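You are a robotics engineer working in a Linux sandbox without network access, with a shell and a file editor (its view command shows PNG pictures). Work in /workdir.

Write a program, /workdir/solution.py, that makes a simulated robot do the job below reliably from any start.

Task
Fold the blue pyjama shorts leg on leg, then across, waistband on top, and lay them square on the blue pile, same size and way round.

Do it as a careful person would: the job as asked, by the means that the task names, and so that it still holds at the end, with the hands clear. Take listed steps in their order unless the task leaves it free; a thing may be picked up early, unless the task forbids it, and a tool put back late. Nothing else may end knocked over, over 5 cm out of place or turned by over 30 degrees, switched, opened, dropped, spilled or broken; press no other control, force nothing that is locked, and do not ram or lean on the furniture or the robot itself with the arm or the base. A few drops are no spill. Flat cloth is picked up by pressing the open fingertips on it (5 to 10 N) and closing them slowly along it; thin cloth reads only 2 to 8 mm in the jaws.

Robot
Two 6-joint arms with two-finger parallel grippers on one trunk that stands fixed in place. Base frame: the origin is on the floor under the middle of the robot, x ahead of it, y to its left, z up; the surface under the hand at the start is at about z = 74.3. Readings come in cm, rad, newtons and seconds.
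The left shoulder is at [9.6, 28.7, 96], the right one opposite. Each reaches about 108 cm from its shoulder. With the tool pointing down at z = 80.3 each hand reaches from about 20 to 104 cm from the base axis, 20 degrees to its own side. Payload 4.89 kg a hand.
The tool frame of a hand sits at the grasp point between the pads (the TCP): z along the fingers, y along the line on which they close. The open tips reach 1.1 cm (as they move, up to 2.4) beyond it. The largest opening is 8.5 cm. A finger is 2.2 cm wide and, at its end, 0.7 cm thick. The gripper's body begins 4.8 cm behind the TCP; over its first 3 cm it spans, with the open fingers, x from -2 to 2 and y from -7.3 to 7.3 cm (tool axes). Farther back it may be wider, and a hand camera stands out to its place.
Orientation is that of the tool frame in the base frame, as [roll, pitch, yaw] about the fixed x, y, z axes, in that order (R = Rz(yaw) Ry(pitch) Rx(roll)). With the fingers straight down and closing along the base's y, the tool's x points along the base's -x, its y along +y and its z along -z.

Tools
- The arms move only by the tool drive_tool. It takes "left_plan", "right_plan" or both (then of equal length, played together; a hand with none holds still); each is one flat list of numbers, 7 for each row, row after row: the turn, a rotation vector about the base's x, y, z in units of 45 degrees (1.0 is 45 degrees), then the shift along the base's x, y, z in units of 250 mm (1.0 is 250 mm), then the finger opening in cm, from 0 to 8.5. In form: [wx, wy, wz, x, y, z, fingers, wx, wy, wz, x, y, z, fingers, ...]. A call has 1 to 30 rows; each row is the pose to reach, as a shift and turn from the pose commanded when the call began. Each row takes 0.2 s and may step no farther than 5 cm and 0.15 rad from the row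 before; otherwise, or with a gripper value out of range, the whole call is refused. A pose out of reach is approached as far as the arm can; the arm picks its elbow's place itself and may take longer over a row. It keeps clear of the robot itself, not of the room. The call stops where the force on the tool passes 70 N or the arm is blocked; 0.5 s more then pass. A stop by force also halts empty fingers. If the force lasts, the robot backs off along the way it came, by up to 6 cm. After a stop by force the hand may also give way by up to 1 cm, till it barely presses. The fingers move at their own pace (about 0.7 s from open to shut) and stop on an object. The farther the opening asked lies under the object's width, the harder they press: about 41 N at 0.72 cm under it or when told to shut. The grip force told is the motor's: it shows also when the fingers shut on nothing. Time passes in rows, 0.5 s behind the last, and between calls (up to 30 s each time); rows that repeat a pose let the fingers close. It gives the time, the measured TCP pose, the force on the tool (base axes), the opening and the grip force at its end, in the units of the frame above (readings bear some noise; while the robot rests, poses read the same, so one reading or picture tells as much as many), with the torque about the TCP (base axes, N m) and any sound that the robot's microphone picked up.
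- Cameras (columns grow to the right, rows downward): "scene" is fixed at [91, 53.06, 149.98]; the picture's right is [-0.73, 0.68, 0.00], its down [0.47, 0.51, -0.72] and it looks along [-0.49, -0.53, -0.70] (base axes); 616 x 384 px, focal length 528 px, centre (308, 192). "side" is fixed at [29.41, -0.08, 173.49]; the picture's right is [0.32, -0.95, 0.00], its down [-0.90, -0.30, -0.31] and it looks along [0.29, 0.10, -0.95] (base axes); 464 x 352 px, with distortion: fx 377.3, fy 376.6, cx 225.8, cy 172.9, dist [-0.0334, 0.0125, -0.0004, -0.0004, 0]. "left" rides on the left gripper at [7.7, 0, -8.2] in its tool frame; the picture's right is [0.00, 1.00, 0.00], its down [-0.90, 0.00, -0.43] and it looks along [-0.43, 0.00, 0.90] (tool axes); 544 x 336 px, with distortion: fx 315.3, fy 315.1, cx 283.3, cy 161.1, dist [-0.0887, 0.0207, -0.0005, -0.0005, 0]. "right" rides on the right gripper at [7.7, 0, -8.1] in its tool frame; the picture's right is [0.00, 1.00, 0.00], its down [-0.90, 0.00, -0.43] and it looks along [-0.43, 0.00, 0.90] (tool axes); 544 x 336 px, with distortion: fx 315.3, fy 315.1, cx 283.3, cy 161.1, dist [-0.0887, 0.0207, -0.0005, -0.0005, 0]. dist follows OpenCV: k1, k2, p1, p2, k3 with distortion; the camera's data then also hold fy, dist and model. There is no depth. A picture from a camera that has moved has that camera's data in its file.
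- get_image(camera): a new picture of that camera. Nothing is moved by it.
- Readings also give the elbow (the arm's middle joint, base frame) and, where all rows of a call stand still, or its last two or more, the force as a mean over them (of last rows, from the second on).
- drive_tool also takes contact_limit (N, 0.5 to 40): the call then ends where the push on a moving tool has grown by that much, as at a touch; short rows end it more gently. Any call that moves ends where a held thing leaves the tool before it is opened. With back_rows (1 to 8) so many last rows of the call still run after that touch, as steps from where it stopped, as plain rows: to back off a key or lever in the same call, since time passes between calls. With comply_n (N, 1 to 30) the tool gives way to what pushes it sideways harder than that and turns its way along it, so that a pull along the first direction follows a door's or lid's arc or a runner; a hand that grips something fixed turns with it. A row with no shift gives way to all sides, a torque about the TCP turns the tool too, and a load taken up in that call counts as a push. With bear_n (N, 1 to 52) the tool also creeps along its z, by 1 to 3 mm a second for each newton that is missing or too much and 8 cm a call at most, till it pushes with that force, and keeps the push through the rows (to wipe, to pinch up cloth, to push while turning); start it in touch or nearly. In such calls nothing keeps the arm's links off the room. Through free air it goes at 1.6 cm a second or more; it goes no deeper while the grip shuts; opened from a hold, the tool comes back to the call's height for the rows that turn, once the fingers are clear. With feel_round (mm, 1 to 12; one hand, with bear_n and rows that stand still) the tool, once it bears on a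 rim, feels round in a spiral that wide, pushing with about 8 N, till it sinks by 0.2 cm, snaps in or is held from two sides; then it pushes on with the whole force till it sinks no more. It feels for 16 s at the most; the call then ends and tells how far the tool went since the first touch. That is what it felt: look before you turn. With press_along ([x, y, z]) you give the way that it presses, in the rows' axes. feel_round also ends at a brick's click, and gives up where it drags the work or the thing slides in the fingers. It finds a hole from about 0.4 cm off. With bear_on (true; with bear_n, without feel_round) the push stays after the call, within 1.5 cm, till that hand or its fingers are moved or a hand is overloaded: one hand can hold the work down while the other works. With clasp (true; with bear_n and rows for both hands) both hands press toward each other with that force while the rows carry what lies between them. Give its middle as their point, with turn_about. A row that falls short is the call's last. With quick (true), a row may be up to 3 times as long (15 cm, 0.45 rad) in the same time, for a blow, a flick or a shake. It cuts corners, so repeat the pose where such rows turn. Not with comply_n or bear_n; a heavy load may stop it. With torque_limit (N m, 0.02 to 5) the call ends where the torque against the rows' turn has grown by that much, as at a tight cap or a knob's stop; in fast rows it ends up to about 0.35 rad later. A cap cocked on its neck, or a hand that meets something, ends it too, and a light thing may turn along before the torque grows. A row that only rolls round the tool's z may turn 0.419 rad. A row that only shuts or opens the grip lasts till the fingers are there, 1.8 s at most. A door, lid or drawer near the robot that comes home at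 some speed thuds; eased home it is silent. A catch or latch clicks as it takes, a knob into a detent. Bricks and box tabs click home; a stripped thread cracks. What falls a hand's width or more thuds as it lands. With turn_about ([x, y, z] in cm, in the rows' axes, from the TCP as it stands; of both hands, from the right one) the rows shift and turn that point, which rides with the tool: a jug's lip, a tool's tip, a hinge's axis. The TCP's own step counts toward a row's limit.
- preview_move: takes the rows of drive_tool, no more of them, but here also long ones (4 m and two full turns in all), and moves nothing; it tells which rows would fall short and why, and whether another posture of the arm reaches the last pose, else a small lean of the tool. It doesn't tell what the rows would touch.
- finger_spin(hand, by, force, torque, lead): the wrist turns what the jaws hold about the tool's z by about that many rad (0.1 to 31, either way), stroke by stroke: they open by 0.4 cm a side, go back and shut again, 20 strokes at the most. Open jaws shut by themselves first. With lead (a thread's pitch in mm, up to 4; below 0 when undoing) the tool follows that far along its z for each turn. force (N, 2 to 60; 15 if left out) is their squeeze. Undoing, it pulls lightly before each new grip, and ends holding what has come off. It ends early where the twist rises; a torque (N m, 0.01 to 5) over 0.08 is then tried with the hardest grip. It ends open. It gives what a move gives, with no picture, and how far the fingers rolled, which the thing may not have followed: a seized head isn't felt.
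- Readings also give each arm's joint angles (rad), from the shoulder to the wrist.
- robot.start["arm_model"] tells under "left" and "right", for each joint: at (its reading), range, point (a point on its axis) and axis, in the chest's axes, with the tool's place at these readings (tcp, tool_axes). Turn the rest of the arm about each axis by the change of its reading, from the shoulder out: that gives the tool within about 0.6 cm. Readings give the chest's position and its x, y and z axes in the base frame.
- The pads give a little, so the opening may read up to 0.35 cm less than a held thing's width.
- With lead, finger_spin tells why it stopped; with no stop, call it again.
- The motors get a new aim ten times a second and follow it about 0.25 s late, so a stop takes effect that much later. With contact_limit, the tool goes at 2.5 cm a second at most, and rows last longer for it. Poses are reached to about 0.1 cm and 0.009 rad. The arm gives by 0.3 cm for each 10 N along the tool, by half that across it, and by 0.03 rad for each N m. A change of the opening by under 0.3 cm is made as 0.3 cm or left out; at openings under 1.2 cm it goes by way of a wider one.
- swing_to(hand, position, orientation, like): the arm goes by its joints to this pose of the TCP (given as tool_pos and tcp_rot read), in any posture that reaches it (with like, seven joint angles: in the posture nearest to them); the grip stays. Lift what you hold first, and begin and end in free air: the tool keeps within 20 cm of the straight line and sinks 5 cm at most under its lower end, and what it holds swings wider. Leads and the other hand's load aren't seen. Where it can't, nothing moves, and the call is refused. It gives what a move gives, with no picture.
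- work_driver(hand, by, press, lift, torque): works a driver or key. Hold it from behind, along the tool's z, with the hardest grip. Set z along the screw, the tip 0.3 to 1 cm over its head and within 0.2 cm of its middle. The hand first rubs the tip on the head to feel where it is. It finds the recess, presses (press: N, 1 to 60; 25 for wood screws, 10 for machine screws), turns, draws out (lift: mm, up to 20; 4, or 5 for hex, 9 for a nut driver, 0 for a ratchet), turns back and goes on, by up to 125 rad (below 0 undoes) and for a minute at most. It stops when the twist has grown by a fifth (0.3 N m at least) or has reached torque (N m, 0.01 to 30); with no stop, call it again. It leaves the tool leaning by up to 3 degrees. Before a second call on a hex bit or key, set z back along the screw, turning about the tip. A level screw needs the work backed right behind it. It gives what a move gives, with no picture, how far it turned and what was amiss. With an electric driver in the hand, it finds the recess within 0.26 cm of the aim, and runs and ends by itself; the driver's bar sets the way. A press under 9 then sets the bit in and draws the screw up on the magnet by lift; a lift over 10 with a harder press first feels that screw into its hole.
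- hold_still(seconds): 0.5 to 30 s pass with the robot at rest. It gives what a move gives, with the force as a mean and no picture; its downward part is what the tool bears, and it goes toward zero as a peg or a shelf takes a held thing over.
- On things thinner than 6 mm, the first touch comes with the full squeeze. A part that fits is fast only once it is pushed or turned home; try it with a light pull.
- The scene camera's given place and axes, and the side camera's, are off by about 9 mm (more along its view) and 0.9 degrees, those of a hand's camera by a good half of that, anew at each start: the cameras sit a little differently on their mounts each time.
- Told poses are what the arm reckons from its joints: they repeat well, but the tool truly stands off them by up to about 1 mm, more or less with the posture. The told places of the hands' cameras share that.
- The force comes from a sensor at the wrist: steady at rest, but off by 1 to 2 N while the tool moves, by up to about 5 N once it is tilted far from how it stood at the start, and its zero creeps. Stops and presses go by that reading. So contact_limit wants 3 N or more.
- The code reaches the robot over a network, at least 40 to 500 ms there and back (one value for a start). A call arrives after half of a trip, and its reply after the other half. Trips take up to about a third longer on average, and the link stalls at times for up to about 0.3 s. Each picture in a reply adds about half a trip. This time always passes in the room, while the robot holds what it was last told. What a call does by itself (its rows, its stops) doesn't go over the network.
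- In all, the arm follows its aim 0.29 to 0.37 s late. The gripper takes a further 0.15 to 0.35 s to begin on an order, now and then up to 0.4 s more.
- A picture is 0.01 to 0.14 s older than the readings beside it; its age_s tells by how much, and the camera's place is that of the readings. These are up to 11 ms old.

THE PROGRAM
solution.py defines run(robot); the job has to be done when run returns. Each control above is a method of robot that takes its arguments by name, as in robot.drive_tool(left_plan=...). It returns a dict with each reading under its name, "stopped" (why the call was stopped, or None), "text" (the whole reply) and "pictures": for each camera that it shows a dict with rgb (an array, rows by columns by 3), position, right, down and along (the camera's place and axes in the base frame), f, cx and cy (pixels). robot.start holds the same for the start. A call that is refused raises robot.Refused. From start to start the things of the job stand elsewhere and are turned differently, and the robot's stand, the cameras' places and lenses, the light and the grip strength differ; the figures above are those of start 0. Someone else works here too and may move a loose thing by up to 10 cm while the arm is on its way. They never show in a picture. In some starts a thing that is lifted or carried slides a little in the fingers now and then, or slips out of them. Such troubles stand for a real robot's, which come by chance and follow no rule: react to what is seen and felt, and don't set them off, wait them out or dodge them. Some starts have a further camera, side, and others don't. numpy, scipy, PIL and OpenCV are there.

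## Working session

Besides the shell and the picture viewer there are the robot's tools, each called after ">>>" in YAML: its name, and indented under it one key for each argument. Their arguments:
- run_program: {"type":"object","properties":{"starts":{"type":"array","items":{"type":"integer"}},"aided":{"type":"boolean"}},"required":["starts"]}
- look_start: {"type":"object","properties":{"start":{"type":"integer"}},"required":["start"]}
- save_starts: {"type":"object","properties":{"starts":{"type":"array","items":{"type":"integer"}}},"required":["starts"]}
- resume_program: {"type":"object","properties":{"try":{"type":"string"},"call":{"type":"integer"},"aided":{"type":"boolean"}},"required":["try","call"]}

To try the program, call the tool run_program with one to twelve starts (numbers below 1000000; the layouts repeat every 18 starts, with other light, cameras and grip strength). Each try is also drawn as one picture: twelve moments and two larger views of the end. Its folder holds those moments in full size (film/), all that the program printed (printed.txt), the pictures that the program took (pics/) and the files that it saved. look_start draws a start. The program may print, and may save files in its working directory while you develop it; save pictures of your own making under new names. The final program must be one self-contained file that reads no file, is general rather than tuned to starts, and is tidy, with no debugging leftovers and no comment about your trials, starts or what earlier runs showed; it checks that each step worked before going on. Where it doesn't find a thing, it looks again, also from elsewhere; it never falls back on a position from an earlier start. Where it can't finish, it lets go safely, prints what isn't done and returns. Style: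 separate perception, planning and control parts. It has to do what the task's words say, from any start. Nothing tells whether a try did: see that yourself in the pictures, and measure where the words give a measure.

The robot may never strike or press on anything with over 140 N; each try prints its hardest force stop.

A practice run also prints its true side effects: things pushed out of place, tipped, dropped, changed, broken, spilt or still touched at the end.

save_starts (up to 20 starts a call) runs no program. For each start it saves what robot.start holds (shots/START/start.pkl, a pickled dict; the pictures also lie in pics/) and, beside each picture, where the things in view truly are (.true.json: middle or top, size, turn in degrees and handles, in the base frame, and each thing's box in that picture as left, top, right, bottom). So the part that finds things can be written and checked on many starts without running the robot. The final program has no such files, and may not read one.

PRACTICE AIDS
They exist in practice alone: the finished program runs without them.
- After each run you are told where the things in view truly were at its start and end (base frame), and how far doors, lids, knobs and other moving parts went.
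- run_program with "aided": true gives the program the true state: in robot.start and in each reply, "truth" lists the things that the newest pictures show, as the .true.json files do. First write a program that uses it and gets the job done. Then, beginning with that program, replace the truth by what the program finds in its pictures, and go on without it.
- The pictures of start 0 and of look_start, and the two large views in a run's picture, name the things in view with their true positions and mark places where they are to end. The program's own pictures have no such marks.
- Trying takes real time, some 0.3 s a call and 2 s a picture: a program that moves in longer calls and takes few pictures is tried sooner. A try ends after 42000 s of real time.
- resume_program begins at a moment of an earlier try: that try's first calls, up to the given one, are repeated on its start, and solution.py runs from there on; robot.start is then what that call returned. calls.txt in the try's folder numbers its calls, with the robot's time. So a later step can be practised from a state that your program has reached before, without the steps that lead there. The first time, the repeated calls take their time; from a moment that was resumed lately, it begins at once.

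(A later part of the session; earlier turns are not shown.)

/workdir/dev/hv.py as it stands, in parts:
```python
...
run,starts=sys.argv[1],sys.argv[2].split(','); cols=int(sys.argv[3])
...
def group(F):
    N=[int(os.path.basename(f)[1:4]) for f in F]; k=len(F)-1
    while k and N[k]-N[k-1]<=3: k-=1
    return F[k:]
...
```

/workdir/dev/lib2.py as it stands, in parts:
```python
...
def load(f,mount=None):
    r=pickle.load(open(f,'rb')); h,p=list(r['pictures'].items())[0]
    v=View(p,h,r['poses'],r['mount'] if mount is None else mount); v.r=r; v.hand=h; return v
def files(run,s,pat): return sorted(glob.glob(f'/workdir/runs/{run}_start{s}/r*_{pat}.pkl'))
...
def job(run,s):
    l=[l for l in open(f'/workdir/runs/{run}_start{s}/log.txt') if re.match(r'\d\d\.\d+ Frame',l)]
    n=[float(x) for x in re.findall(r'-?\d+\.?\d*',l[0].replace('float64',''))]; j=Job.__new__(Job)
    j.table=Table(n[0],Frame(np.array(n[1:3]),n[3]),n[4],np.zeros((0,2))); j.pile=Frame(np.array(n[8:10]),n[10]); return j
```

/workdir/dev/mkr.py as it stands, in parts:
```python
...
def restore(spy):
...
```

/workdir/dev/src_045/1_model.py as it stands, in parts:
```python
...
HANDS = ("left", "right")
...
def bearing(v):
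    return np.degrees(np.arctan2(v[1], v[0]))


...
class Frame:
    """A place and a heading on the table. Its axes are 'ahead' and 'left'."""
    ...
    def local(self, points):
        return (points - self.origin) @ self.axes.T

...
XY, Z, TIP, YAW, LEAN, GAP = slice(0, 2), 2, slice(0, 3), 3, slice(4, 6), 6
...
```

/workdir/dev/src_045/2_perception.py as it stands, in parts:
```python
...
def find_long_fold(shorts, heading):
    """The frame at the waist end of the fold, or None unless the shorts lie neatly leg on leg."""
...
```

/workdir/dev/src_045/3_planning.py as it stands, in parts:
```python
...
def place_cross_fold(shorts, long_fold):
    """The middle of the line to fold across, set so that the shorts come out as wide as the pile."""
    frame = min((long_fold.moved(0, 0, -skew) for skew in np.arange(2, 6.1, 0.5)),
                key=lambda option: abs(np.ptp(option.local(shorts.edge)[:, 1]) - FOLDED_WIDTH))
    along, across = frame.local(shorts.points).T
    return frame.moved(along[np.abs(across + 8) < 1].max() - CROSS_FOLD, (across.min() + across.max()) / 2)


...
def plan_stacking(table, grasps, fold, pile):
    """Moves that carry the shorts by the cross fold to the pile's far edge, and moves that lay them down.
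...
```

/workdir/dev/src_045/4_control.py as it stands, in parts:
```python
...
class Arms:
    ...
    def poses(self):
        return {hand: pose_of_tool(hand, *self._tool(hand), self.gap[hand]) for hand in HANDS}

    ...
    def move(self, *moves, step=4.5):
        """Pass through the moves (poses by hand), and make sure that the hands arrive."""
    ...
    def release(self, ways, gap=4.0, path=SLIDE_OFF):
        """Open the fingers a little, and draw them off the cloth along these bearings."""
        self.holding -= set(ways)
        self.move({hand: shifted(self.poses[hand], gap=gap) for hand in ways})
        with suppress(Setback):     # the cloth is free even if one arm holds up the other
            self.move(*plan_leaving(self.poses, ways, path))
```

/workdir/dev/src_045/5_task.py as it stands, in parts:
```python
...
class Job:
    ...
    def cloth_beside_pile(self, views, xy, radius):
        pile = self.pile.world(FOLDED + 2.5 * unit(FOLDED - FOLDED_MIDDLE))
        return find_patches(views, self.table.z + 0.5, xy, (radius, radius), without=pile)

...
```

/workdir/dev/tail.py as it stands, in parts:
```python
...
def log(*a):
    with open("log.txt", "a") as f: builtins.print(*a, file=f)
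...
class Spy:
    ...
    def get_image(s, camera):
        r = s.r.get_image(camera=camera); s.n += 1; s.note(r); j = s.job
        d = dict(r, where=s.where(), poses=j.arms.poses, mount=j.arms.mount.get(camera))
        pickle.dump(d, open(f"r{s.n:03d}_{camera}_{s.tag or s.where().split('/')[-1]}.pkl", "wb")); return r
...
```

```bash
cd /workdir/runs; for s in 2028 2038 2051; do echo == $s; grep -n -m1 -B14 '# !!' 045_start$s/log.txt | cut -c1-215 | sed -E 's/[a-z_\/<>]*\/([a-z_]+\/[a-z_]+) /\1 /'; done
```

```text
== 2028
74-93 t=159 wide:take/move n=2 | l [95.52 29.18 86.95] F[ 0.2 -0.4 -0.5] w8.51 g0.0 | r [87.38 -1.07 87.39] F[0.  0.1 0.9] w8.51 g0.1 
75-94 t=160 wide:press/move n=4 | l [95.69 29.2  78.13] F[ 0.4 -0.3  0.4] w4.56 g0.0 | r [91.09 -1.47 78.3 ] F[0.5 0.3 1.5] w4.52 g0.1 
76-95 t=161 wide:press/move n=3 | l [95.74 29.21 76.15] F[0.8 0.  1.6] w4.56 g0.3 | r [91.2  -1.6  76.41] F[0.  0.7 2.5] w4.52 g0.2 
77-96 t=162 wide:press/move n=1 | l [95.74 29.21 76.09] F[ 0.4 -0.3  4.2] w4.56 g0.9 | r [91.19 -1.58 76.36] F[-0.5  0.   4.9] w4.52 g1.1 
78-97 t=164 wide:press/move n=1 | l [95.74 29.2  76.08] F[0.  0.4 5.2] w4.56 g1.2 | r [91.19 -1.56 76.35] F[-0.9  0.2  5.7] w4.52 g0.1 
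79-98 t=164 wide:press/move n=1 | r [91.2  -1.56 76.34] F[-1.3 -0.4  7.2] w4.52 g0.8 
80-99 t=167 wide:take/pinch n=6 | l [95.74 29.04 76.35] F[-0.8 -1.9  5.1] w1.56 g2.9 | r [91.12 -1.46 76.58] F[-0.2  3.1  6. ] w1.63 g2.5 
81-100 t=173 wide:take/pinch n=1 | l [95.69 28.91 76.51] F[-1.1 -5.6  7. ] w0.8 g13.3 | r [91.08 -1.21 76.71] F[1.3 8.9 7.9] w0.68 g41.3 
82-101 t=174 wide:take_waistband/move n=1 | l [95.73 28.39 77.99] F[-0.6 -2.1 -0.7] w0.68 g7.4 | r [90.97 -0.86 78.18] F[0.4 2.1 0.3] w0.55 g35.1 
83-102 t=175 wide:tighten/feel n=5 | l [95.81 28.63 78.05] F[-0.4 -1.2 -0.6] w0.68 g6.8 | r [90.98 -1.07 78.26] F[0.6 1.1 1.1] w0.44 g29.8 STOP stopped in row 3 (right hand): the force o
84-103 t=176 wide:tighten/feel n=5 | l [95.74 28.72 78.08] F[-0.6 -2.6 -0.2] w0.68 g7.7 | r [91.   -1.16 78.32] F[0.9 3.  0.8] w0.29 g54.7 STOP stopped in row 3 (left hand): the force on
85-104 t=177 wide:tighten/move n=1 | l [95.86 28.6  78.15] F[-0.4 -1.9 -0.5] w0.68 g6.8 | r [91.01 -1.08 78.21] F[0.8 1.8 1. ] w0.29 g54.6 
86-span 30.0302973314926
87-105 t=181 legs:lay_down/move n=26 | l [ 69.45  30.02 123.22] F[ 1.5 -1.  -1.6] w0.0 g20.9 | r [ 72.04   0.02 123.28] F[ 1.   0.1 -1. ] w0.29 g55.0 STOP stopped in row 18 (left hand): the held th
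88:# !! there is no cloth in the left hand |
== 2038
69-# pick 1784 W34.8
70-86 t=160 wide:take/move n=12 | l [98.66 29.38 87.75] F[-0.5 -0.2 -0.2] w8.48 g0.1 | r [89.35  1.25 87.8 ] F[ 0.  -1.  -1.4] w8.48 g0.0 
71-take {'left': Corner(tip=array([106.25,  30.02]), inward=np.float64(-161.8622097219424), angle=95.74761376408426), 'right': Corner(tip=array([99.12, -3.43]), inward=np.float64(137.14799466475552), angle=98.676064
72-89 t=161 wide:take/move n=2 | l [99.28 29.07 87.55] F[-0.9 -0.3  0.1] w8.48 g0.0 | r [88.9   1.65 87.77] F[ 0.1 -2.1 -2. ] w8.48 g0.0 
73-90 t=163 wide:press/move n=4 | l [102.99  28.15  78.61] F[-0.4  0.4  0.1] w4.48 g0.1 | r [96.51 -0.09 78.66] F[ 0.4 -1.7 -1. ] w4.48 g0.0 
74-91 t=164 wide:press/move n=3 | l [102.97  28.12  76.71] F[-0.5 -0.7  1.8] w4.48 g0.1 | r [96.46 -0.01 76.62] F[ 0.2 -1.8 -0.9] w4.48 g0.1 
75-92 t=165 wide:press/move n=1 | l [102.98  28.11  76.63] F[-0.3 -0.4  3.4] w4.48 g0.2 | r [96.45  0.01 76.54] F[ 0.6 -1.5  2.7] w4.48 g0.4 
76-93 t=166 wide:press/move n=1 | l [102.99  28.11  76.6 ] F[-0.3 -0.2  4.8] w4.48 g0.9 | r [96.45  0.01 76.52] F[ 0.6 -1.8  3.4] w4.48 g0.3 
77-94 t=167 wide:press/move n=1 | r [96.47  0.02 76.5 ] F[ 0.6 -1.7  4.5] w4.48 g0.6 
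78-95 t=169 wide:take/pinch n=6 | l [102.81  28.09  76.84] F[-1.  -1.7  3.8] w1.51 g1.7 | r [96.3   0.09 76.66] F[0.7 1.2 1.4] w1.59 g1.8 
79-96 t=175 wide:take/pinch n=1 | l [102.76  27.81  76.84] F[-2.6 -6.3  4.4] w0.27 g89.8 | r [96.28  0.25 76.66] F[1.7 4.3 0.8] w0.73 g30.5 
80-97 t=176 wide:take_waistband/move n=1 | l [102.81  27.46  78.65] F[-1.4 -0.4 -0.8] w0.27 g89.4 | r [96.28  0.73 78.4 ] F[ 0.3 -1.  -2.3] w0.68 g28.8 
81-98 t=177 wide:tighten/feel n=7 | l [102.87  27.75  78.63] F[-1.  -0.9 -0.6] w0.27 g90.1 | r [96.25  0.39 78.44] F[ 0.4 -1.6 -2.1] w0.35 g0.0 STOP stopped in row 3 (left hand): the for
82-99 t=180 wide:tighten/feel n=7 | l [103.52  30.75  78.61] F[-0.5 -1.  -0.4] w0.27 g90.0 | r [95.6  -2.63 78.47] F[ 0.5 -1.2 -2.3] w0.0 g71.6 
83:# !! there is no cloth in the right hand |
== 2051
76-take {'left': Corner(tip=array([103.1 ,  26.84]), inward=np.float64(-146.18588730314173), angle=96.8935293543459), 'right': Corner(tip=array([99.52, -9.65]), inward=np.float64(137.0522313102183), angle=95.2383179
77-96 t=198 wide:take/move n=1 | l [96.26 24.93 87.91] F[ 0.9  1.9 -0.1] w8.47 g0.1 | r [93.33 -6.32 87.84] F[ 0.3  0.2 -0.3] w8.53 g0.1 
78-97 t=200 wide:press/move n=4 | l [100.16  24.48  78.89] F[0.8 1.4 0.7] w4.53 g0.2 | r [97.02 -6.75 78.9 ] F[1.  0.1 0.3] w4.53 g0.2 
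79-98 t=202 wide:press/move n=3 | l [100.09  24.59  76.9 ] F[0.8 0.7 0.5] w4.53 g0.4 | r [97.12 -6.8  76.9 ] F[0.5 0.1 1.5] w4.55 g0.7 
80-99 t=203 wide:press/move n=1 | l [100.1   24.58  76.84] F[1.1 1.5 4. ] w4.53 g0.0 | r [97.11 -6.79 76.85] F[0.7 0.  3.1] w4.55 g0.5 
81-100 t=204 wide:press/move n=1 | l [100.11  24.59  76.83] F[0.2 1.6 4.8] w4.53 g0.6 | r [97.1  -6.78 76.83] F[ 0.3 -0.2  4.6] w4.55 g0.3 
82-101 t=206 wide:press/move n=1 | l [100.11  24.59  76.81] F[0.1 1.5 6.3] w4.53 g0.6 | r [97.1  -6.78 76.82] F[-0.2 -0.5  6. ] w4.55 g1.6 
83-102 t=209 wide:take/pinch n=6 | l [99.97 24.33 77.07] F[-0.9 -4.2  5.2] w1.6 g2.1 | r [97.   -6.58 77.1 ] F[2.4 5.5 4.8] w1.45 g3.0 
84-103 t=215 wide:take/pinch n=1 | l [99.98 24.17 77.06] F[ 0.3 -6.4  5.5] w0.8 g11.1 | r [96.97 -6.45 77.22] F[2.5 7.3 6.2] w0.45 g15.6 
85-104 t=216 wide:take_waistband/move n=1 | l [99.96 23.83 78.7 ] F[-0.3 -0.9 -0.9] w0.75 g8.8 | r [97.07 -6.06 78.67] F[ 0.6  1.6 -0.7] w0.33 g9.5 
86-105 t=218 wide:tighten/feel n=5 | l [99.98 23.9  78.74] F[ 0.6 -1.6 -0.2] w0.75 g8.9 | r [96.96 -6.18 78.71] F[ 1.1  3.4 -0.2] w0.33 g9.6 STOP stopped in row 3 (right hand): the force
87-106 t=219 wide:tighten/move n=1 | l [99.96 23.87 78.73] F[ 0.8 -0.3 -0.3] w0.75 g8.7 | r [97.07 -6.05 78.81] F[ 0.8  1.5 -0.7] w0.33 g8.9 
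88-span 30.069804313273266
89-107 t=223 legs:lay_down/move n=26 | l [ 82.43  23.33 111.59] F[0.5 0.6 0.1] w0.0 g31.1 | r [ 79.75  -6.71 111.53] F[ 0.9  0.3 -1.5] w0.33 g9.5 STOP stopped in row 14 (left hand): the held thing 
90:# !! there is no cloth in the left hand |
```

```bash
cd /workdir; cat dev/lib2.py dev/cv.py dev/hv.py
```

```text
import sys,glob,pickle,time,os; sys.path.insert(0,'/workdir/dev')
exec(''.join(open(f).read() for f in sorted(glob.glob('/workdir/dev/src/[1-5]*.py'))))
np.set_printoptions(precision=2,suppress=True,linewidth=200)
def load(f,mount=None):
    r=pickle.load(open(f,'rb')); h,p=list(r['pictures'].items())[0]
    v=View(p,h,r['poses'],r['mount'] if mount is None else mount); v.r=r; v.hand=h; return v
def files(run,s,pat): return sorted(glob.glob(f'/workdir/runs/{run}_start{s}/r*_{pat}.pkl'))
def top(v,places,z,mask=False):
    im=v.rgb*(0.5+0.5*v.clear[...,None]) if mask else v.rgb
    return np.ascontiguousarray(np.clip(v.sample(im,places,z)*255,0,255).astype(np.uint8)[::-1,::-1,::-1])
def sheet(ims,cols,f='/workdir/dev/m.jpg'):
    ims=list(ims)
    while len(ims)%cols: ims.append(ims[0]*0)
    cv2.imwrite(f,np.vstack([np.hstack(ims[i:i+cols]) for i in range(0,len(ims),cols)]),[1,92])
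def label(im,t): cv2.putText(im,str(t),(4,14),0,0.5,(0,0,220),1); return im
import re,builtins
def job(run,s):
    l=[l for l in open(f'/workdir/runs/{run}_start{s}/log.txt') if re.match(r'\d\d\.\d+ Frame',l)]
    n=[float(x) for x in re.findall(r'-?\d+\.?\d*',l[0].replace('float64',''))]; j=Job.__new__(Job)
    j.table=Table(n[0],Frame(np.array(n[1:3]),n[3]),n[4],np.zeros((0,2))); j.pile=Frame(np.array(n[8:10]),n[10]); return j
# cv.py run starts cols : close-up ortho views of the waist corners before the pinch (hover looks)
from lib2 import *
run,starts,cols=sys.argv[1],sys.argv[2].split(','),int(sys.argv[3])
if starts==['all']: starts=sorted((d.split('start')[1] for d in glob.glob(f'/workdir/runs/{run}_*')),key=lambda x:int(x.split('_')[0]))
ims=[]; cell=0.08
for s in starts:
    j=job(run,s); L=open(f'/workdir/runs/{run}_start{s}/log.txt').read().split('\n'); n=0; w=''
    for i,l in enumerate(L):
        if m:=re.match(r'(\d+) t=',l): n=int(m.group(1)); w=l
        if l.startswith('take') and 'take_waistband' in w and l.count('Corner')==2:
            x=[float(q) for q in re.findall(r'-?\d+\.?\d*(?:e[-+]\d+)?',l.replace('float64',''))]; tips=np.array([x[0:2],x[4:6]]); h=bearing(tips[0]-tips[1])-90
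            sp=next((q for q in L[i:] if q.startswith('span')),'span 0'); pair=[]
            for k,hand in enumerate(HANDS):
                v=load(glob.glob(f'/workdir/runs/{run}_start{s}/r{n+1+k:03d}_{hand}*')[0]); F=Frame(tips[k],h); hi=np.array((3,3.5 if k==0 else 13.5)); P=F.world(grid(hi-(14,17),hi-.01,cell))
                im=v.sample(v.rgb,P,j.table.z+.6)/np.median(v.rgb[v.cloth>0],0); o=np.ascontiguousarray(np.clip(np.where(im>0,1+(im-1)*1.4,0)*(.35,.45,.7)*255,0,255).astype(np.uint8)[::-1,::-1,::-1])
                px=lambda q:tuple(int(t) for t in ((hi-q)/cell)[::-1]); c=np.array((-2,-SIDE[hand]*2.6))
                for e in (1,-1): cv2.rectangle(o,px(c+(1.1,e*2.25)),px(c+(-1.1,e*2.95)),(0,0,255),1)
                pair.append(o)
            ims.append(label(np.hstack(pair),f'{s} d{distance(*tips):.1f} a{x[3]:.0f},{x[7]:.0f} sp{float(sp[5:]):.1f}'))
sheet(ims,cols)
# hv.py run starts cols: halved shorts in the cross-fold frame, and the end in the pile's frame
from lib2 import *
log=lambda *a:None
import lib2; lib2.log=log
run,starts=sys.argv[1],sys.argv[2].split(','); cols=int(sys.argv[3])
if starts==['all']: starts=sorted((d.split('start')[1] for d in glob.glob(f'/workdir/runs/{run}_*')),key=lambda x:int(x.split('_')[0]))
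ims=[]; cell=0.125
def group(F):
    N=[int(os.path.basename(f)[1:4]) for f in F]; k=len(F)-1
    while k and N[k]-N[k-1]<=3: k-=1
    return F[k:]
def shade(V,P,z):
    num=0; den=1e-9
    for v in V:
        w=(v.sample(v.clear,P,z)>.99)[...,None]*(1e3 if v is V[0] else 1); num=num+w*v.sample(v.rgb,P,z)/np.median(v.rgb[v.cloth>0],0); den=den+w
    return np.ascontiguousarray(np.clip((1+(num/den-1)*1.8)*(.35,.45,.7)*255,0,255).astype(np.uint8)[::-1,::-1,::-1])
if __name__=='__main__':
  for s in starts:
    F=files(run,s,'left_halve')
    if not F: continue
    j=job(run,s); V=[load(f) for f in group(F)]; p=j.cloth_beside_pile(V,V[0].eye[:2],70)[0]
    h=[float(l.split()[3]) for l in open(f'/workdir/runs/{run}_start{s}/log.txt') if l.startswith('# halving')][-1]+j.table.front.heading
    lf=find_long_fold(p,h)
    if not lf: continue
    f=place_cross_fold(p,lf); hi=np.array((30,18)); P=f.world(grid((-25,-18),hi,cell))
    o=shade(V,P,j.table.z+.6); cv2.line(o,(0,240),(288,240),(0,0,255),1)
    ims.append(label(o,f'{s} sk{lf.heading-f.heading:.1f} w{np.ptp(f.local(p.edge)[:,1]):.1f} t{j.pile.heading-f.heading:.0f}'))
  sheet(ims,cols)
```

```bash
cd /workdir
cd dev; cat > ws.py <<'E'
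# ws.py runs: waist pinch stats
import sys,glob,re
for run in sys.argv[1].split(','):
  for d in sorted(glob.glob(f'/workdir/runs/{run}_*')):
    L=open(d+'/log.txt').read().split('\n'); out=[]
    g=lambda l:','.join(w+'/'+g for h,w,g in re.findall(r'\| (\w) .*? w([-\d.]+) g(\d+)',l))
    for i,l in enumerate(L):
        if re.search(r'take_waistband.*pinch n=1 ',l):
            last=l; slip=''
            for m in L[i+1:]:
                if '# !!' in m: slip=' SLIP'; break
                if 'release' in m: break
                if re.match(r'\d+ t=',m): last=m
            out.append(f'{g(l)}>{g(last)}{slip}')
    print(d[-4:],*out,sep='  |  ')
E
python ws.py 043,044,045
```

```text
1044  |  0.8/25,0.48/29>0.76/22,0.48/28
1046  |  0.61/15,0.67/15>0.4/39,0.36/40
1048  |  0.49/38,0.41/38>0.49/38,0.35/38
1049  |  0.56/24,0.8/10>0.48/21,0.24/32
1051  |  0.61/14,0.41/45>0.41/46,0.41/46
1053  |  0.53/29,0.36/47>0.48/29,0.31/47
1054  |  0.49/27,0.49/21>0.49/26,0.43/18
1055  |  0.44/81,0.4/81>0.44/81,0.36/80
1056  |  0.48/37,0.0/0>0.48/37,0.61/48  |  0.68/53>0.48/37,0.61/48
1059  |  0.36/68,0.36/68>0.36/69,0.36/68
1060
1061  |  0.6/15,0.29/41>0.43/41,0.29/42  |  0.72/8,0.0/29>0.29/41,0.41/41  |  0.41/41>0.29/41,0.41/41
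1045  |  0.61/10,0.8/33>0.38/38,0.77/31
1047  |  0.75/40,0.37/94>0.75/39,0.31/94
1050  |  0.84/20,0.84/4>0.77/19,0.44/24  |  0.84/4,0.53/25>0.44/24,0.48/24
1057  |  0.7/12,0.74/10>0.59/6,0.27/40  |  0.51/26,0.74/22>0.43/40,0.62/19
1066  |  0.72/11,0.65/8>0.35/79,0.4/80
1074  |  0.4/81,0.55/12>0.35/78,0.29/92
1078  |  0.6/18,0.75/8>0.48/33,0.27/32
1079  |  0.68/8,0.65/37>0.35/53,0.27/53  |  0.73/48,0.76/12>0.68/46,0.65/6  |  0.41/53,0.76/12>0.41/53,0.68/8
1096  |  0.68/15,0.52/3>0.56/11,0.0/20 SLIP  |  0.52/25,0.48/6>0.48/25,0.16/25  |  0.6/10,0.6/4>0.52/25,0.2/25
1097  |  0.73/13,0.64/29>0.36/56,0.36/56  |  0.73/20,0.28/39>0.45/56,0.28/38
1114
1115  |  0.43/83,0.35/82>0.43/82,0.35/82  |  0.81/14,0.65/22>0.76/11,0.43/82
2020  |  0.55/55,0.43/12>0.53/52,0.19/72
2021  |  0.61/25,0.48/22>0.48/21,0.32/35
2024  |  0.47/24,0.51/15>0.47/23,0.32/95
2025  |  0.63/10,0.59/14>0.49/23,0.35/24
2027  |  0.39/79,0.0/64>0.39/79,0.39/80  |  0.45/79>0.39/79,0.39/80
2028  |  0.8/13,0.68/41>0.0/20,0.29/55 SLIP  |  0.65/22,0.84/12>0.65/21,0.8/8
2030  |  0.4/81,0.48/22>0.4/81,0.44/18
2032  |  0.6/9,0.76/15>0.4/92,0.16/74
2033  |  0.65/20,0.81/19>0.57/18,0.68/16
2038  |  0.27/89,0.73/30>0.27/90,0.0/71 SLIP  |  0.81/42,0.76/33>0.73/37,0.65/25  |  0.43/90,0.43/90>0.41/89,0.43/89
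2050  |  0.43/21,0.56/13>0.4/18,0.25/91
2051  |  0.8/11,0.45/15>0.0/31,0.33/9 SLIP  |  0.47/35,0.65/29>0.4/31,0.53/52
```

```bash
cd /workdir/dev; cat zv.py; cat > tw.py <<'E'
from lib2 import *
for d in sorted(glob.glob(f'/workdir/runs/{sys.argv[1]}_*')):
    s=d.split('start')[1]; F=files(sys.argv[1],s,'right_end')
    if not F: continue
    j=job(sys.argv[1],s); r=pickle.load(open(F[-1],'rb'))
    for t in r['truth']:
        if 'own_corners' in t:
            print(s,'C',j.pile.local(np.array(t['corners'])[:,:2]).round(1).tolist(),'own',j.pile.local(np.array(t['own_corners'])[:,:2]).round(1).tolist(),'neck',j.pile.local(np.array(t['neck'])[:2]).round(1))
print({k:v for k,v in r['truth'][-1].items()})
E
python tw.py 045
```

```text
# zv.py run starts cols: zoomed, contrast-enhanced end views with cm ticks (pile frame from truth shift if it moved)
from hv import *
cell=float(sys.argv[4]) if sys.argv[4:] else 0.0625; ims=[]
for s in starts:
    F=files(run,s,'right_end')
    if not F: continue
    j=job(run,s); v=load(group(F)[0]); z=j.table.z+4.6
    c=[load(f) for f in files(run,s,'right_halve')][-1]; pile=find_pile([c],j.table.z+PILE_HEIGHT,j.pile.world(FOLDED_MIDDLE))
    if not pile or distance(pile.world(FOLDED),j.pile.world(FOLDED)).max()<=.8: pile=j.pile
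    hi=np.array((4,4)); o=shade([v],pile.world(grid((-31,-34),hi,cell)),z); px=lambda q:np.int32((hi-np.array(q))/cell)[...,::-1]
    for q in trace(FOLDED,1.0): cv2.circle(o,tuple(map(int,px(q))),1,(0,0,255),-1)
    for a in (-3,-9,-17,-24):
        for b in (*range(-3,3),*range(-32,-26)): cv2.line(o,tuple(map(int,px((a,b)))),tuple(map(int,px((a-(.7 if b%5==0 else .3),b)))),(0,255,255),1)
    ims.append(label(o,s))
sheet(ims,cols)
2020 C [[-27.4, -28.7], [-6.5, -28.9], [-0.6, 1.5], [-27.0, -1.5]] own [[-6.5, -28.9], [-15.4, -27.5], [0.7, -16.8], [1.4, -14.5]] neck [-0.7  1.4]
2021 C [[-26.1, -27.8], [-7.4, -30.0], [0.5, -0.9], [-26.8, -0.6]] own [[-5.8, -25.4], [-7.0, -28.7], [-0.2, -19.5], [-0.5, -17.7]] neck [ 0.5 -0.9]
2024 C [[-27.5, -28.6], [-7.7, -30.5], [-0.5, -1.3], [-26.1, -0.2]] own [[-7.8, -26.8], [-7.7, -30.5], [-1.7, -19.6], [-1.0, -17.2]] neck [-0.6 -1.4]
2025 C [[-27.3, -27.9], [-5.5, -28.4], [-0.0, -0.5], [-26.4, -0.2]] own [[-6.5, -28.5], [-9.1, -30.6], [-0.5, -18.0], [-0.2, -18.7]] neck [-0.1 -1.2]
2027 C [[-26.8, -27.6], [-8.2, -30.8], [-0.6, -0.4], [-25.8, -0.5]] own [[-8.2, -29.4], [-8.3, -28.7], [-1.5, -19.8], [0.3, -16.1]] neck [-0.7 -1.4]
2028 C [[-26.5, -27.3], [-6.4, -27.4], [-0.6, -0.4], [-27.0, -0.5]] own [[-6.3, -26.0], [-10.5, -29.2], [-0.8, -17.8], [-1.1, -17.5]] neck [-0.7 -1.2]
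2030 C [[-26.7, -28.1], [-6.1, -27.9], [-0.7, 0.2], [-26.7, -0.6]] own [[-7.3, -27.1], [-9.1, -29.9], [-0.5, -17.1], [0.3, -17.3]] neck [-0.7 -0.1]
2032 C [[-8.4, -29.7], [-2.3, -0.3], [-26.5, -1.9], [-26.9, -27.2]] own [[-8.2, -28.6], [-10.8, -26.8], [-0.5, -18.6], [1.3, -16.5]] neck [-0.5 -3.8]
2033 C [[-3.7, -25.3], [-1.1, -0.5], [-28.0, -0.7], [-26.7, -28.1]] own [[-4.8, -25.1], [-7.8, -27.6], [-1.1, -18.6], [-1.7, -16.2]] neck [-1.4 -0.6]
2050 C [[-6.7, -27.1], [-0.8, -0.6], [-27.8, -1.2], [-26.6, -28.2]] own [[-7.4, -27.2], [-8.3, -28.6], [-1.1, -19.0], [-0.1, -15.9]] neck [-0.9 -2.6]
2051 C [[-9.2, -30.7], [-2.0, -1.0], [-27.4, -1.2], [-27.7, -28.1]] own [[-9.5, -30.3], [-10.4, -25.8], [-2.5, -17.9], [-4.7, -15.0]] neck [-2. -1.]
{'name': 'folded pyjama shorts', 'centre': [78.2, -39.8, 74.9], 'size': [31.7, 27.8, 1.6], 'yaw': -101.0, 'tilt': 0, 'foot_top_z': [73.8, 76.0]}
```

```bash
cd /workdir/dev; python hv.py 045 2033,2050,2028,2021,2032,2051,2020,2024,2025,2027,2030 6
```

```text
(no output)
```

View /workdir/dev/m.jpg

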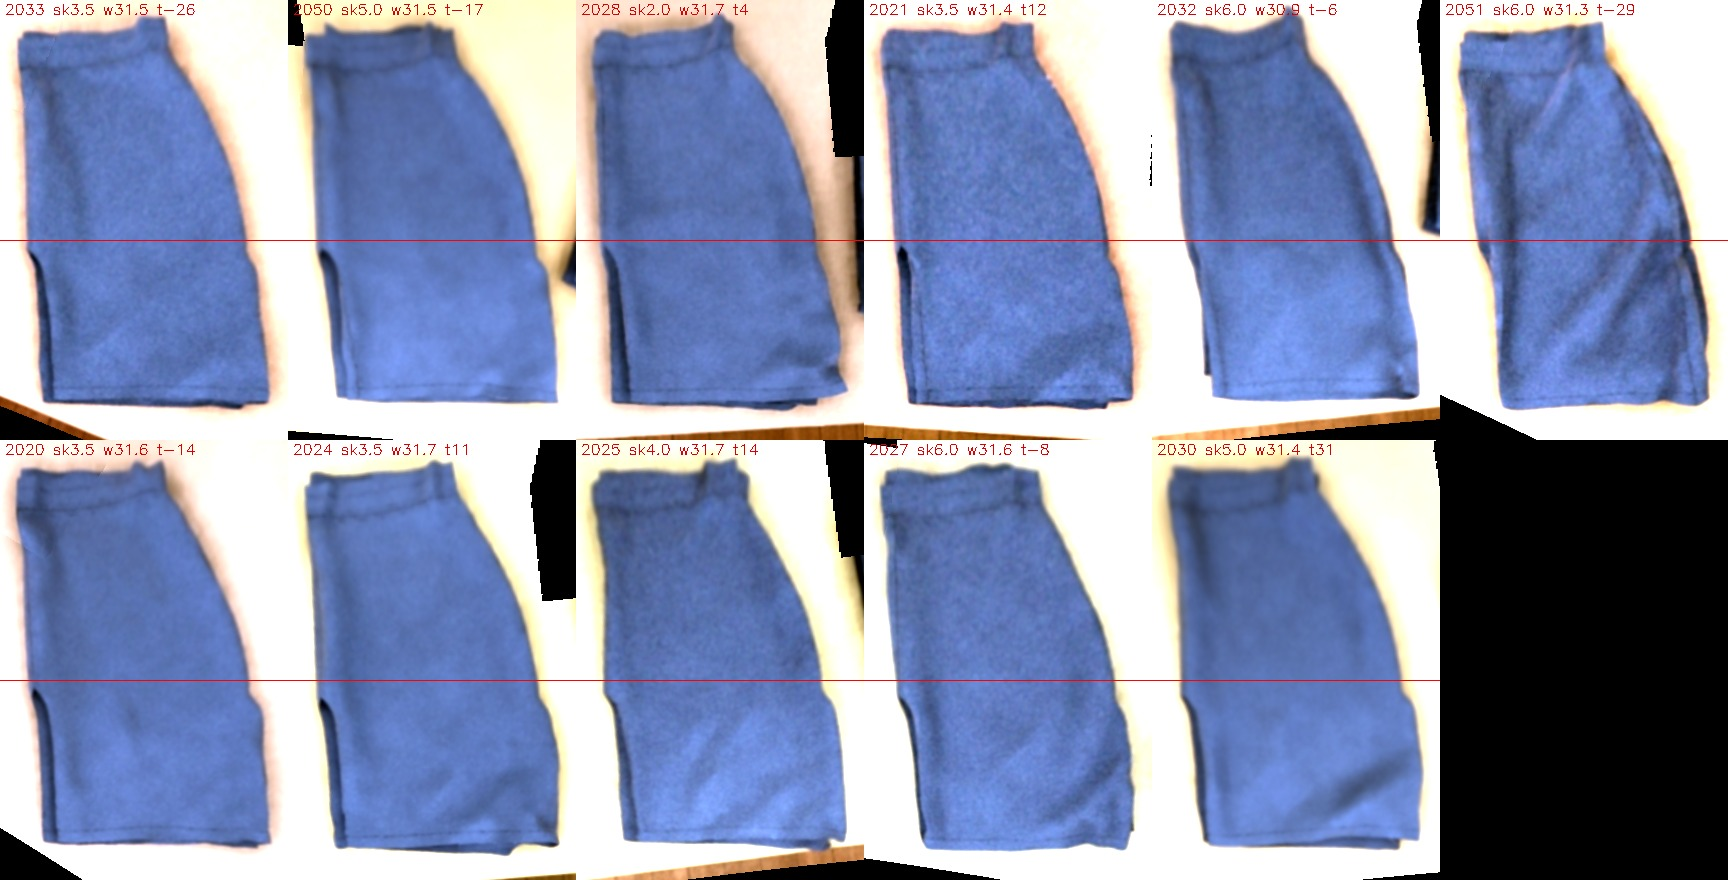

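```bash
cd /workdir/dev; cat mkr.py; ls r*.py; cat $(ls -t r[0-9]*.py | head -1); for s in 2050 2033; do grep -n 'cross:' ../runs/045_start$s/log.txt | cut -c1-230 | sed -E 's/[a-z_\/<>]*\/([a-z_]+\/[a-z_]+) /\1 /'; done; grep -B3 -m1 'cross:' ../runs/045_start2050/log.txt | cut -c1-100
```

```text
# mkr.py run start exp.py ['extra code'] -> solution.py that restores the survey of that try (for resume_program)
from lib2 import *
run,s=sys.argv[1:3]; d=f'/workdir/runs/{run}_start{s}'
l=[l for l in open(d+'/log.txt') if re.match(r'\d\d\.\d+ Frame',l)]
n=[float(x) for x in re.findall(r'-?\d+\.?\d*',l[0].replace('float64',''))]
m={h:pickle.load(open(sorted(glob.glob(d+f'/r*_{h}_*.pkl'))[-1],'rb'))['mount'].tolist() for h in HANDS}
src=''.join(open(f).read() for f in sorted(glob.glob('/workdir/dev/src/[1-5]*.py')))
open('/workdir/solution.py','w').write(src+open('/workdir/dev/tail.py').read()+f'STATE={(n,m)}\n'+'''
def restore(spy):
    j = spy.job = Job(spy); a = j.arms; n, m = STATE
    if "left_tool_pos" not in a.reading: a.reading = spy.r.hold_still(seconds=0.5)
    j.table = Table(n[0], Frame(np.array(n[1:3]), n[3]), n[4], np.array([n[6:8] + 8 * toward(q) for q in range(0, 360, 20)])); j.pile = Frame(np.array(n[8:10]), n[10])
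    j.near = place_workspace(j.table); j.seen_at = j.near.world((22, 0)); j.layings = 1
    log(j.table.z, j.table.front, j.table.depth, len(j.table.plants), j.table.plants.mean(0), j.pile)
    for h in HANDS:
        a.mount[h] = np.array(m[h]); w = a.thickness(h); a.gap[h] = 0.0 if w < 1.3 else min(w, OPEN)
        if EMPTY < w < 1.3: a.holding.add(h)
    return j
'''+open('/workdir/dev/'+sys.argv[3]).read()+'\n'.join(sys.argv[4:])+'\n')
raw.py
133:146 t=290 cross:fold_on_to_pile/move n=13 | l [65.74 41.85 87.27] F[-0.6  0.7  0.5] w8.49 g0.1 | r [66.98 19.93 87.19] F[ 0.4  0.3 -0.6] w8.53 g0.1 
134:147 t=292 cross:press/move n=4 | l [65.78 41.81 77.34] F[-0.2  0.2  0.8] w8.49 g0.1 | r [67.15 20.   77.34] F[-0.1  0.4 -0.8] w8.53 g0.1 
135:148 t=294 cross:press/move n=3 | l [65.79 41.78 75.33] F[-0.1  0.3  2.4] w8.49 g0.4 | r [67.13 20.   75.34] F[-0.3  0.5  0.2] w8.53 g0.1 
136:149 t=295 cross:press/move n=1 | l [65.84 41.8  75.07] F[-0.1 -0.1  7.1] w8.53 g2.6 | r [67.17 20.03 75.12] F[-0.4  0.1  4.4] w8.53 g0.6 
137:150 t=296 cross:press/move n=1 | l [65.86 41.8  75.02] F[ 0.2  0.2 12.2] w8.56 g5.5 | r [67.15 20.01 75.07] F[-0.3  0.9  9.1] w8.56 g0.8 
138:151 t=298 cross:take_line/pinch n=6 | l [65.86 41.79 76.41] F[ 1.  -0.3  6.7] w2.64 g2.8 | r [67.09 20.04 76.43] F[-1.1  0.9  7.6] w2.33 g2.4 
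139:152 t=300 cross:take_line/pinch n=1 | l [65.84 41.78 76.53] F[ 0.5 -1.   8.3] w0.68 g51.5 | r [67.04 20.1  76.72] F[-3.   0.9  9.3] w0.84 g84.4 
140:153 t=306 cross:fold_on_to_pile/move n=29 | l [ 89.44   2.59 105.22] F[-1.4 -1.6 -2.7] w0.65 g48.8 | r [ 84.11 -18.99 104.97] F[-1.3  2.7 -3.3] w0.71 g75.6 
142:154 t=311 cross:fold_on_to_pile/move n=20 | l [62.53  9.39 80.39] F[-0.5 -2.  -0.1] w0.68 g48.9 | r [ 57.04 -12.19  80.36] F[-0.1  1.8 -1.4] w0.71 g75.7 
143:155 t=313 cross:release/move n=1 | l [62.51  9.36 80.3 ] F[ 0.   0.1 -1.8] w2.48 g0.3 | r [ 57.   -12.23  80.35] F[-1.4  0.  -2.6] w2.51 g0.0 
144:156 t=315 cross:release/move n=7 | l [60.37  9.85 89.73] F[-0.9  0.1 -0.8] w2.48 g0.0 | r [ 54.97 -11.86  89.75] F[-1.   0.4 -2.1] w2.57 g0.1 
147:160 t=293 cross:fold_on_to_pile/move n=16 | l [73.87 19.19 87.76] F[ 0.7 -0.3  0.4] w8.53 g0.1 | r [80.4  -1.71 87.78] F[-0.6 -0.8  0.8] w8.48 g0.0 
148:161 t=294 cross:press/move n=4 | l [73.83 19.22 77.78] F[ 0.  -0.3  0. ] w8.53 g0.0 | r [80.45 -1.68 77.76] F[ 0.  -0.2  0.9] w8.48 g0.0 
149:162 t=296 cross:press/move n=3 | l [73.85 19.26 75.81] F[-0.1 -0.3  1. ] w8.53 g0.2 | r [80.43 -1.71 75.77] F[-0.1 -1.5  2.1] w8.53 g1.2 
150:163 t=297 cross:press/move n=1 | l [73.89 19.25 75.6 ] F[ 0.3 -1.   7.6] w8.56 g0.4 | r [80.44 -1.74 75.66] F[-1.  -0.9  7.4] w8.56 g0.8 
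151:164 t=298 cross:press/move n=1 | l [73.94 19.28 75.55] F[-0.8  0.  12.1] w8.56 g0.6 | r [80.47 -1.73 75.63] F[-1.4 -1.1 10.9] w8.56 g1.1 
152:165 t=300 cross:take_line/pinch n=6 | l [73.85 19.21 76.99] F[ 0.9 -1.2  7.1] w1.73 g5.2 | r [80.44 -1.72 77.03] F[-0.6 -0.5  5.5] w1.76 g3.4 
153:166 t=303 cross:take_line/pinch n=1 | l [73.87 19.18 77.01] F[ 0.  -1.6  7.3] w0.84 g18.6 | r [80.43 -1.65 77.1 ] F[-1.4 -1.4  8.7] w1.11 g20.7 
154:167 t=308 cross:fold_on_to_pile/move n=18 | l [ 79.     5.28 105.05] F[ 0.2 -2.  -1.3] w0.81 g17.7 | r [ 83.43 -16.75 107.22] F[-1.1  0.8 -0.1] w1.0 g18.5 
155:168 t=313 cross:fold_on_to_pile/move n=17 | l [ 89.98 -25.54 103.95] F[-0.6 -3.9 -1.8] w0.76 g16.7 | r [ 89.98 -48.32 107.12] F[-1.2  4.3  0.4] w1.0 g18.3 
157:169 t=318 cross:fold_on_to_pile/move n=19 | l [ 69.6  -25.52  80.81] F[ 0.3 -0.6 -0.3] w0.76 g15.9 | r [ 66.2  -47.9   80.89] F[ 0.  -0.4  1.6] w1.0 g18.2 
158:170 t=319 cross:release/move n=1 | l [ 69.6  -25.52  80.8 ] F[-0.4 -0.2 -1. ] w2.57 g0.5 | r [ 66.2  -47.9   80.88] F[-1.3 -1.1  1.4] w2.51 g0.1 
159:171 t=321 cross:release/move n=7 | l [ 67.53 -25.1   90.15] F[-0.4  0.2  0.1] w2.57 g0.1 | r [ 63.95 -47.31  90.2 ] F[-0.6 -0.7  0.6] w2.51 g0.0 
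144 t=286 halve:do/new/fold_leg_on_leg/see/look_down/travel/move n=4 | l [ 67.58  30.61 119.1 ] F[-0
# halved 1177 44.3
# -0.3 18.9 28.8 0.04
146 t=290 cross:do/new/fold_on_to_pile/move n=13 | l [65.74 41.85 87.27] F[-0.6  0.7  0.5] w8.49 g0.ls: cannot access 'r[0-9]*.py': No such file or directory
```

```bash
cd /workdir/dev; sed -n 150,155p ../runs/045_start2050/calls.txt | cut -c1-120; cat > fo.py <<'E'
# fo.py run start -> FOLD=... code line
from hv import *
s=starts[0]; F=files(run,s,'left_halve'); j=job(run,s); V=[load(f) for f in group(F)]; p=j.cloth_beside_pile(V,V[0].eye[:2],70)[0]
h=[float(l.split()[3]) for l in open(f'/workdir/runs/{run}_start{s}/log.txt') if l.startswith('# halving')][-1]+j.table.front.heading
f=place_cross_fold(p,find_long_fold(p,h)); print(f'FOLD=Frame(np.array({f.origin.round(3).tolist()}),{f.heading:.3f})')
E
cat > e23.py <<'E'
def go(spy):
    j = restore(spy); arms = j.arms; table = j.table; spy.tag = "st"
    def tell(what):
        spy.get_image("scene"); t = spy.truth; l, r = (p[XY] for p in arms.poses.values())
        f = Frame((l + r) / 2, bearing(l - r) - 90) if what[0] != "E" else j.pile
        q = lambda P: [[*f.local(np.array(p[:2])).round(1).tolist(), round(p[2] - table.z, 1)] for p in P]
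        log("#", what, "own", q(t["own_corners"]), "neck", q([t["neck"]]), "C", q(t["corners"]) if what[0] == "E" else "")
    tell("pinched")
    carry, lay = plan_stacking(table, arms.poses, FOLD, j.pile)
    carry, lay = vary(j, carry, lay)
    arms.move(*carry, step=3.5); tell("carried")
    if STEPS:
        for n, m in enumerate(lay): arms.move(m, step=3); tell(f"lay{n}")
    else: arms.move(*lay, step=3); tell("laid")
    arms.release(dict.fromkeys(HANDS, j.pile.heading + 180), gap=2.5); tell("E")
def vary(j, carry, lay): return carry, lay
STEPS = True
E
python fo.py 045 2050 1 | tee fold2050.txt; python mkr.py 045 2050 e23.py "$(cat fold2050.txt)"
```

```text
150 295.8 s drive_tool
151 297.9 s drive_tool
152 299.8 s drive_tool
153 306.5 s drive_tool
154 311.4 s drive_tool
155 312.8 s drive_tool
FOLD=Frame(np.array([66.494, 29.509]),3.489)
```

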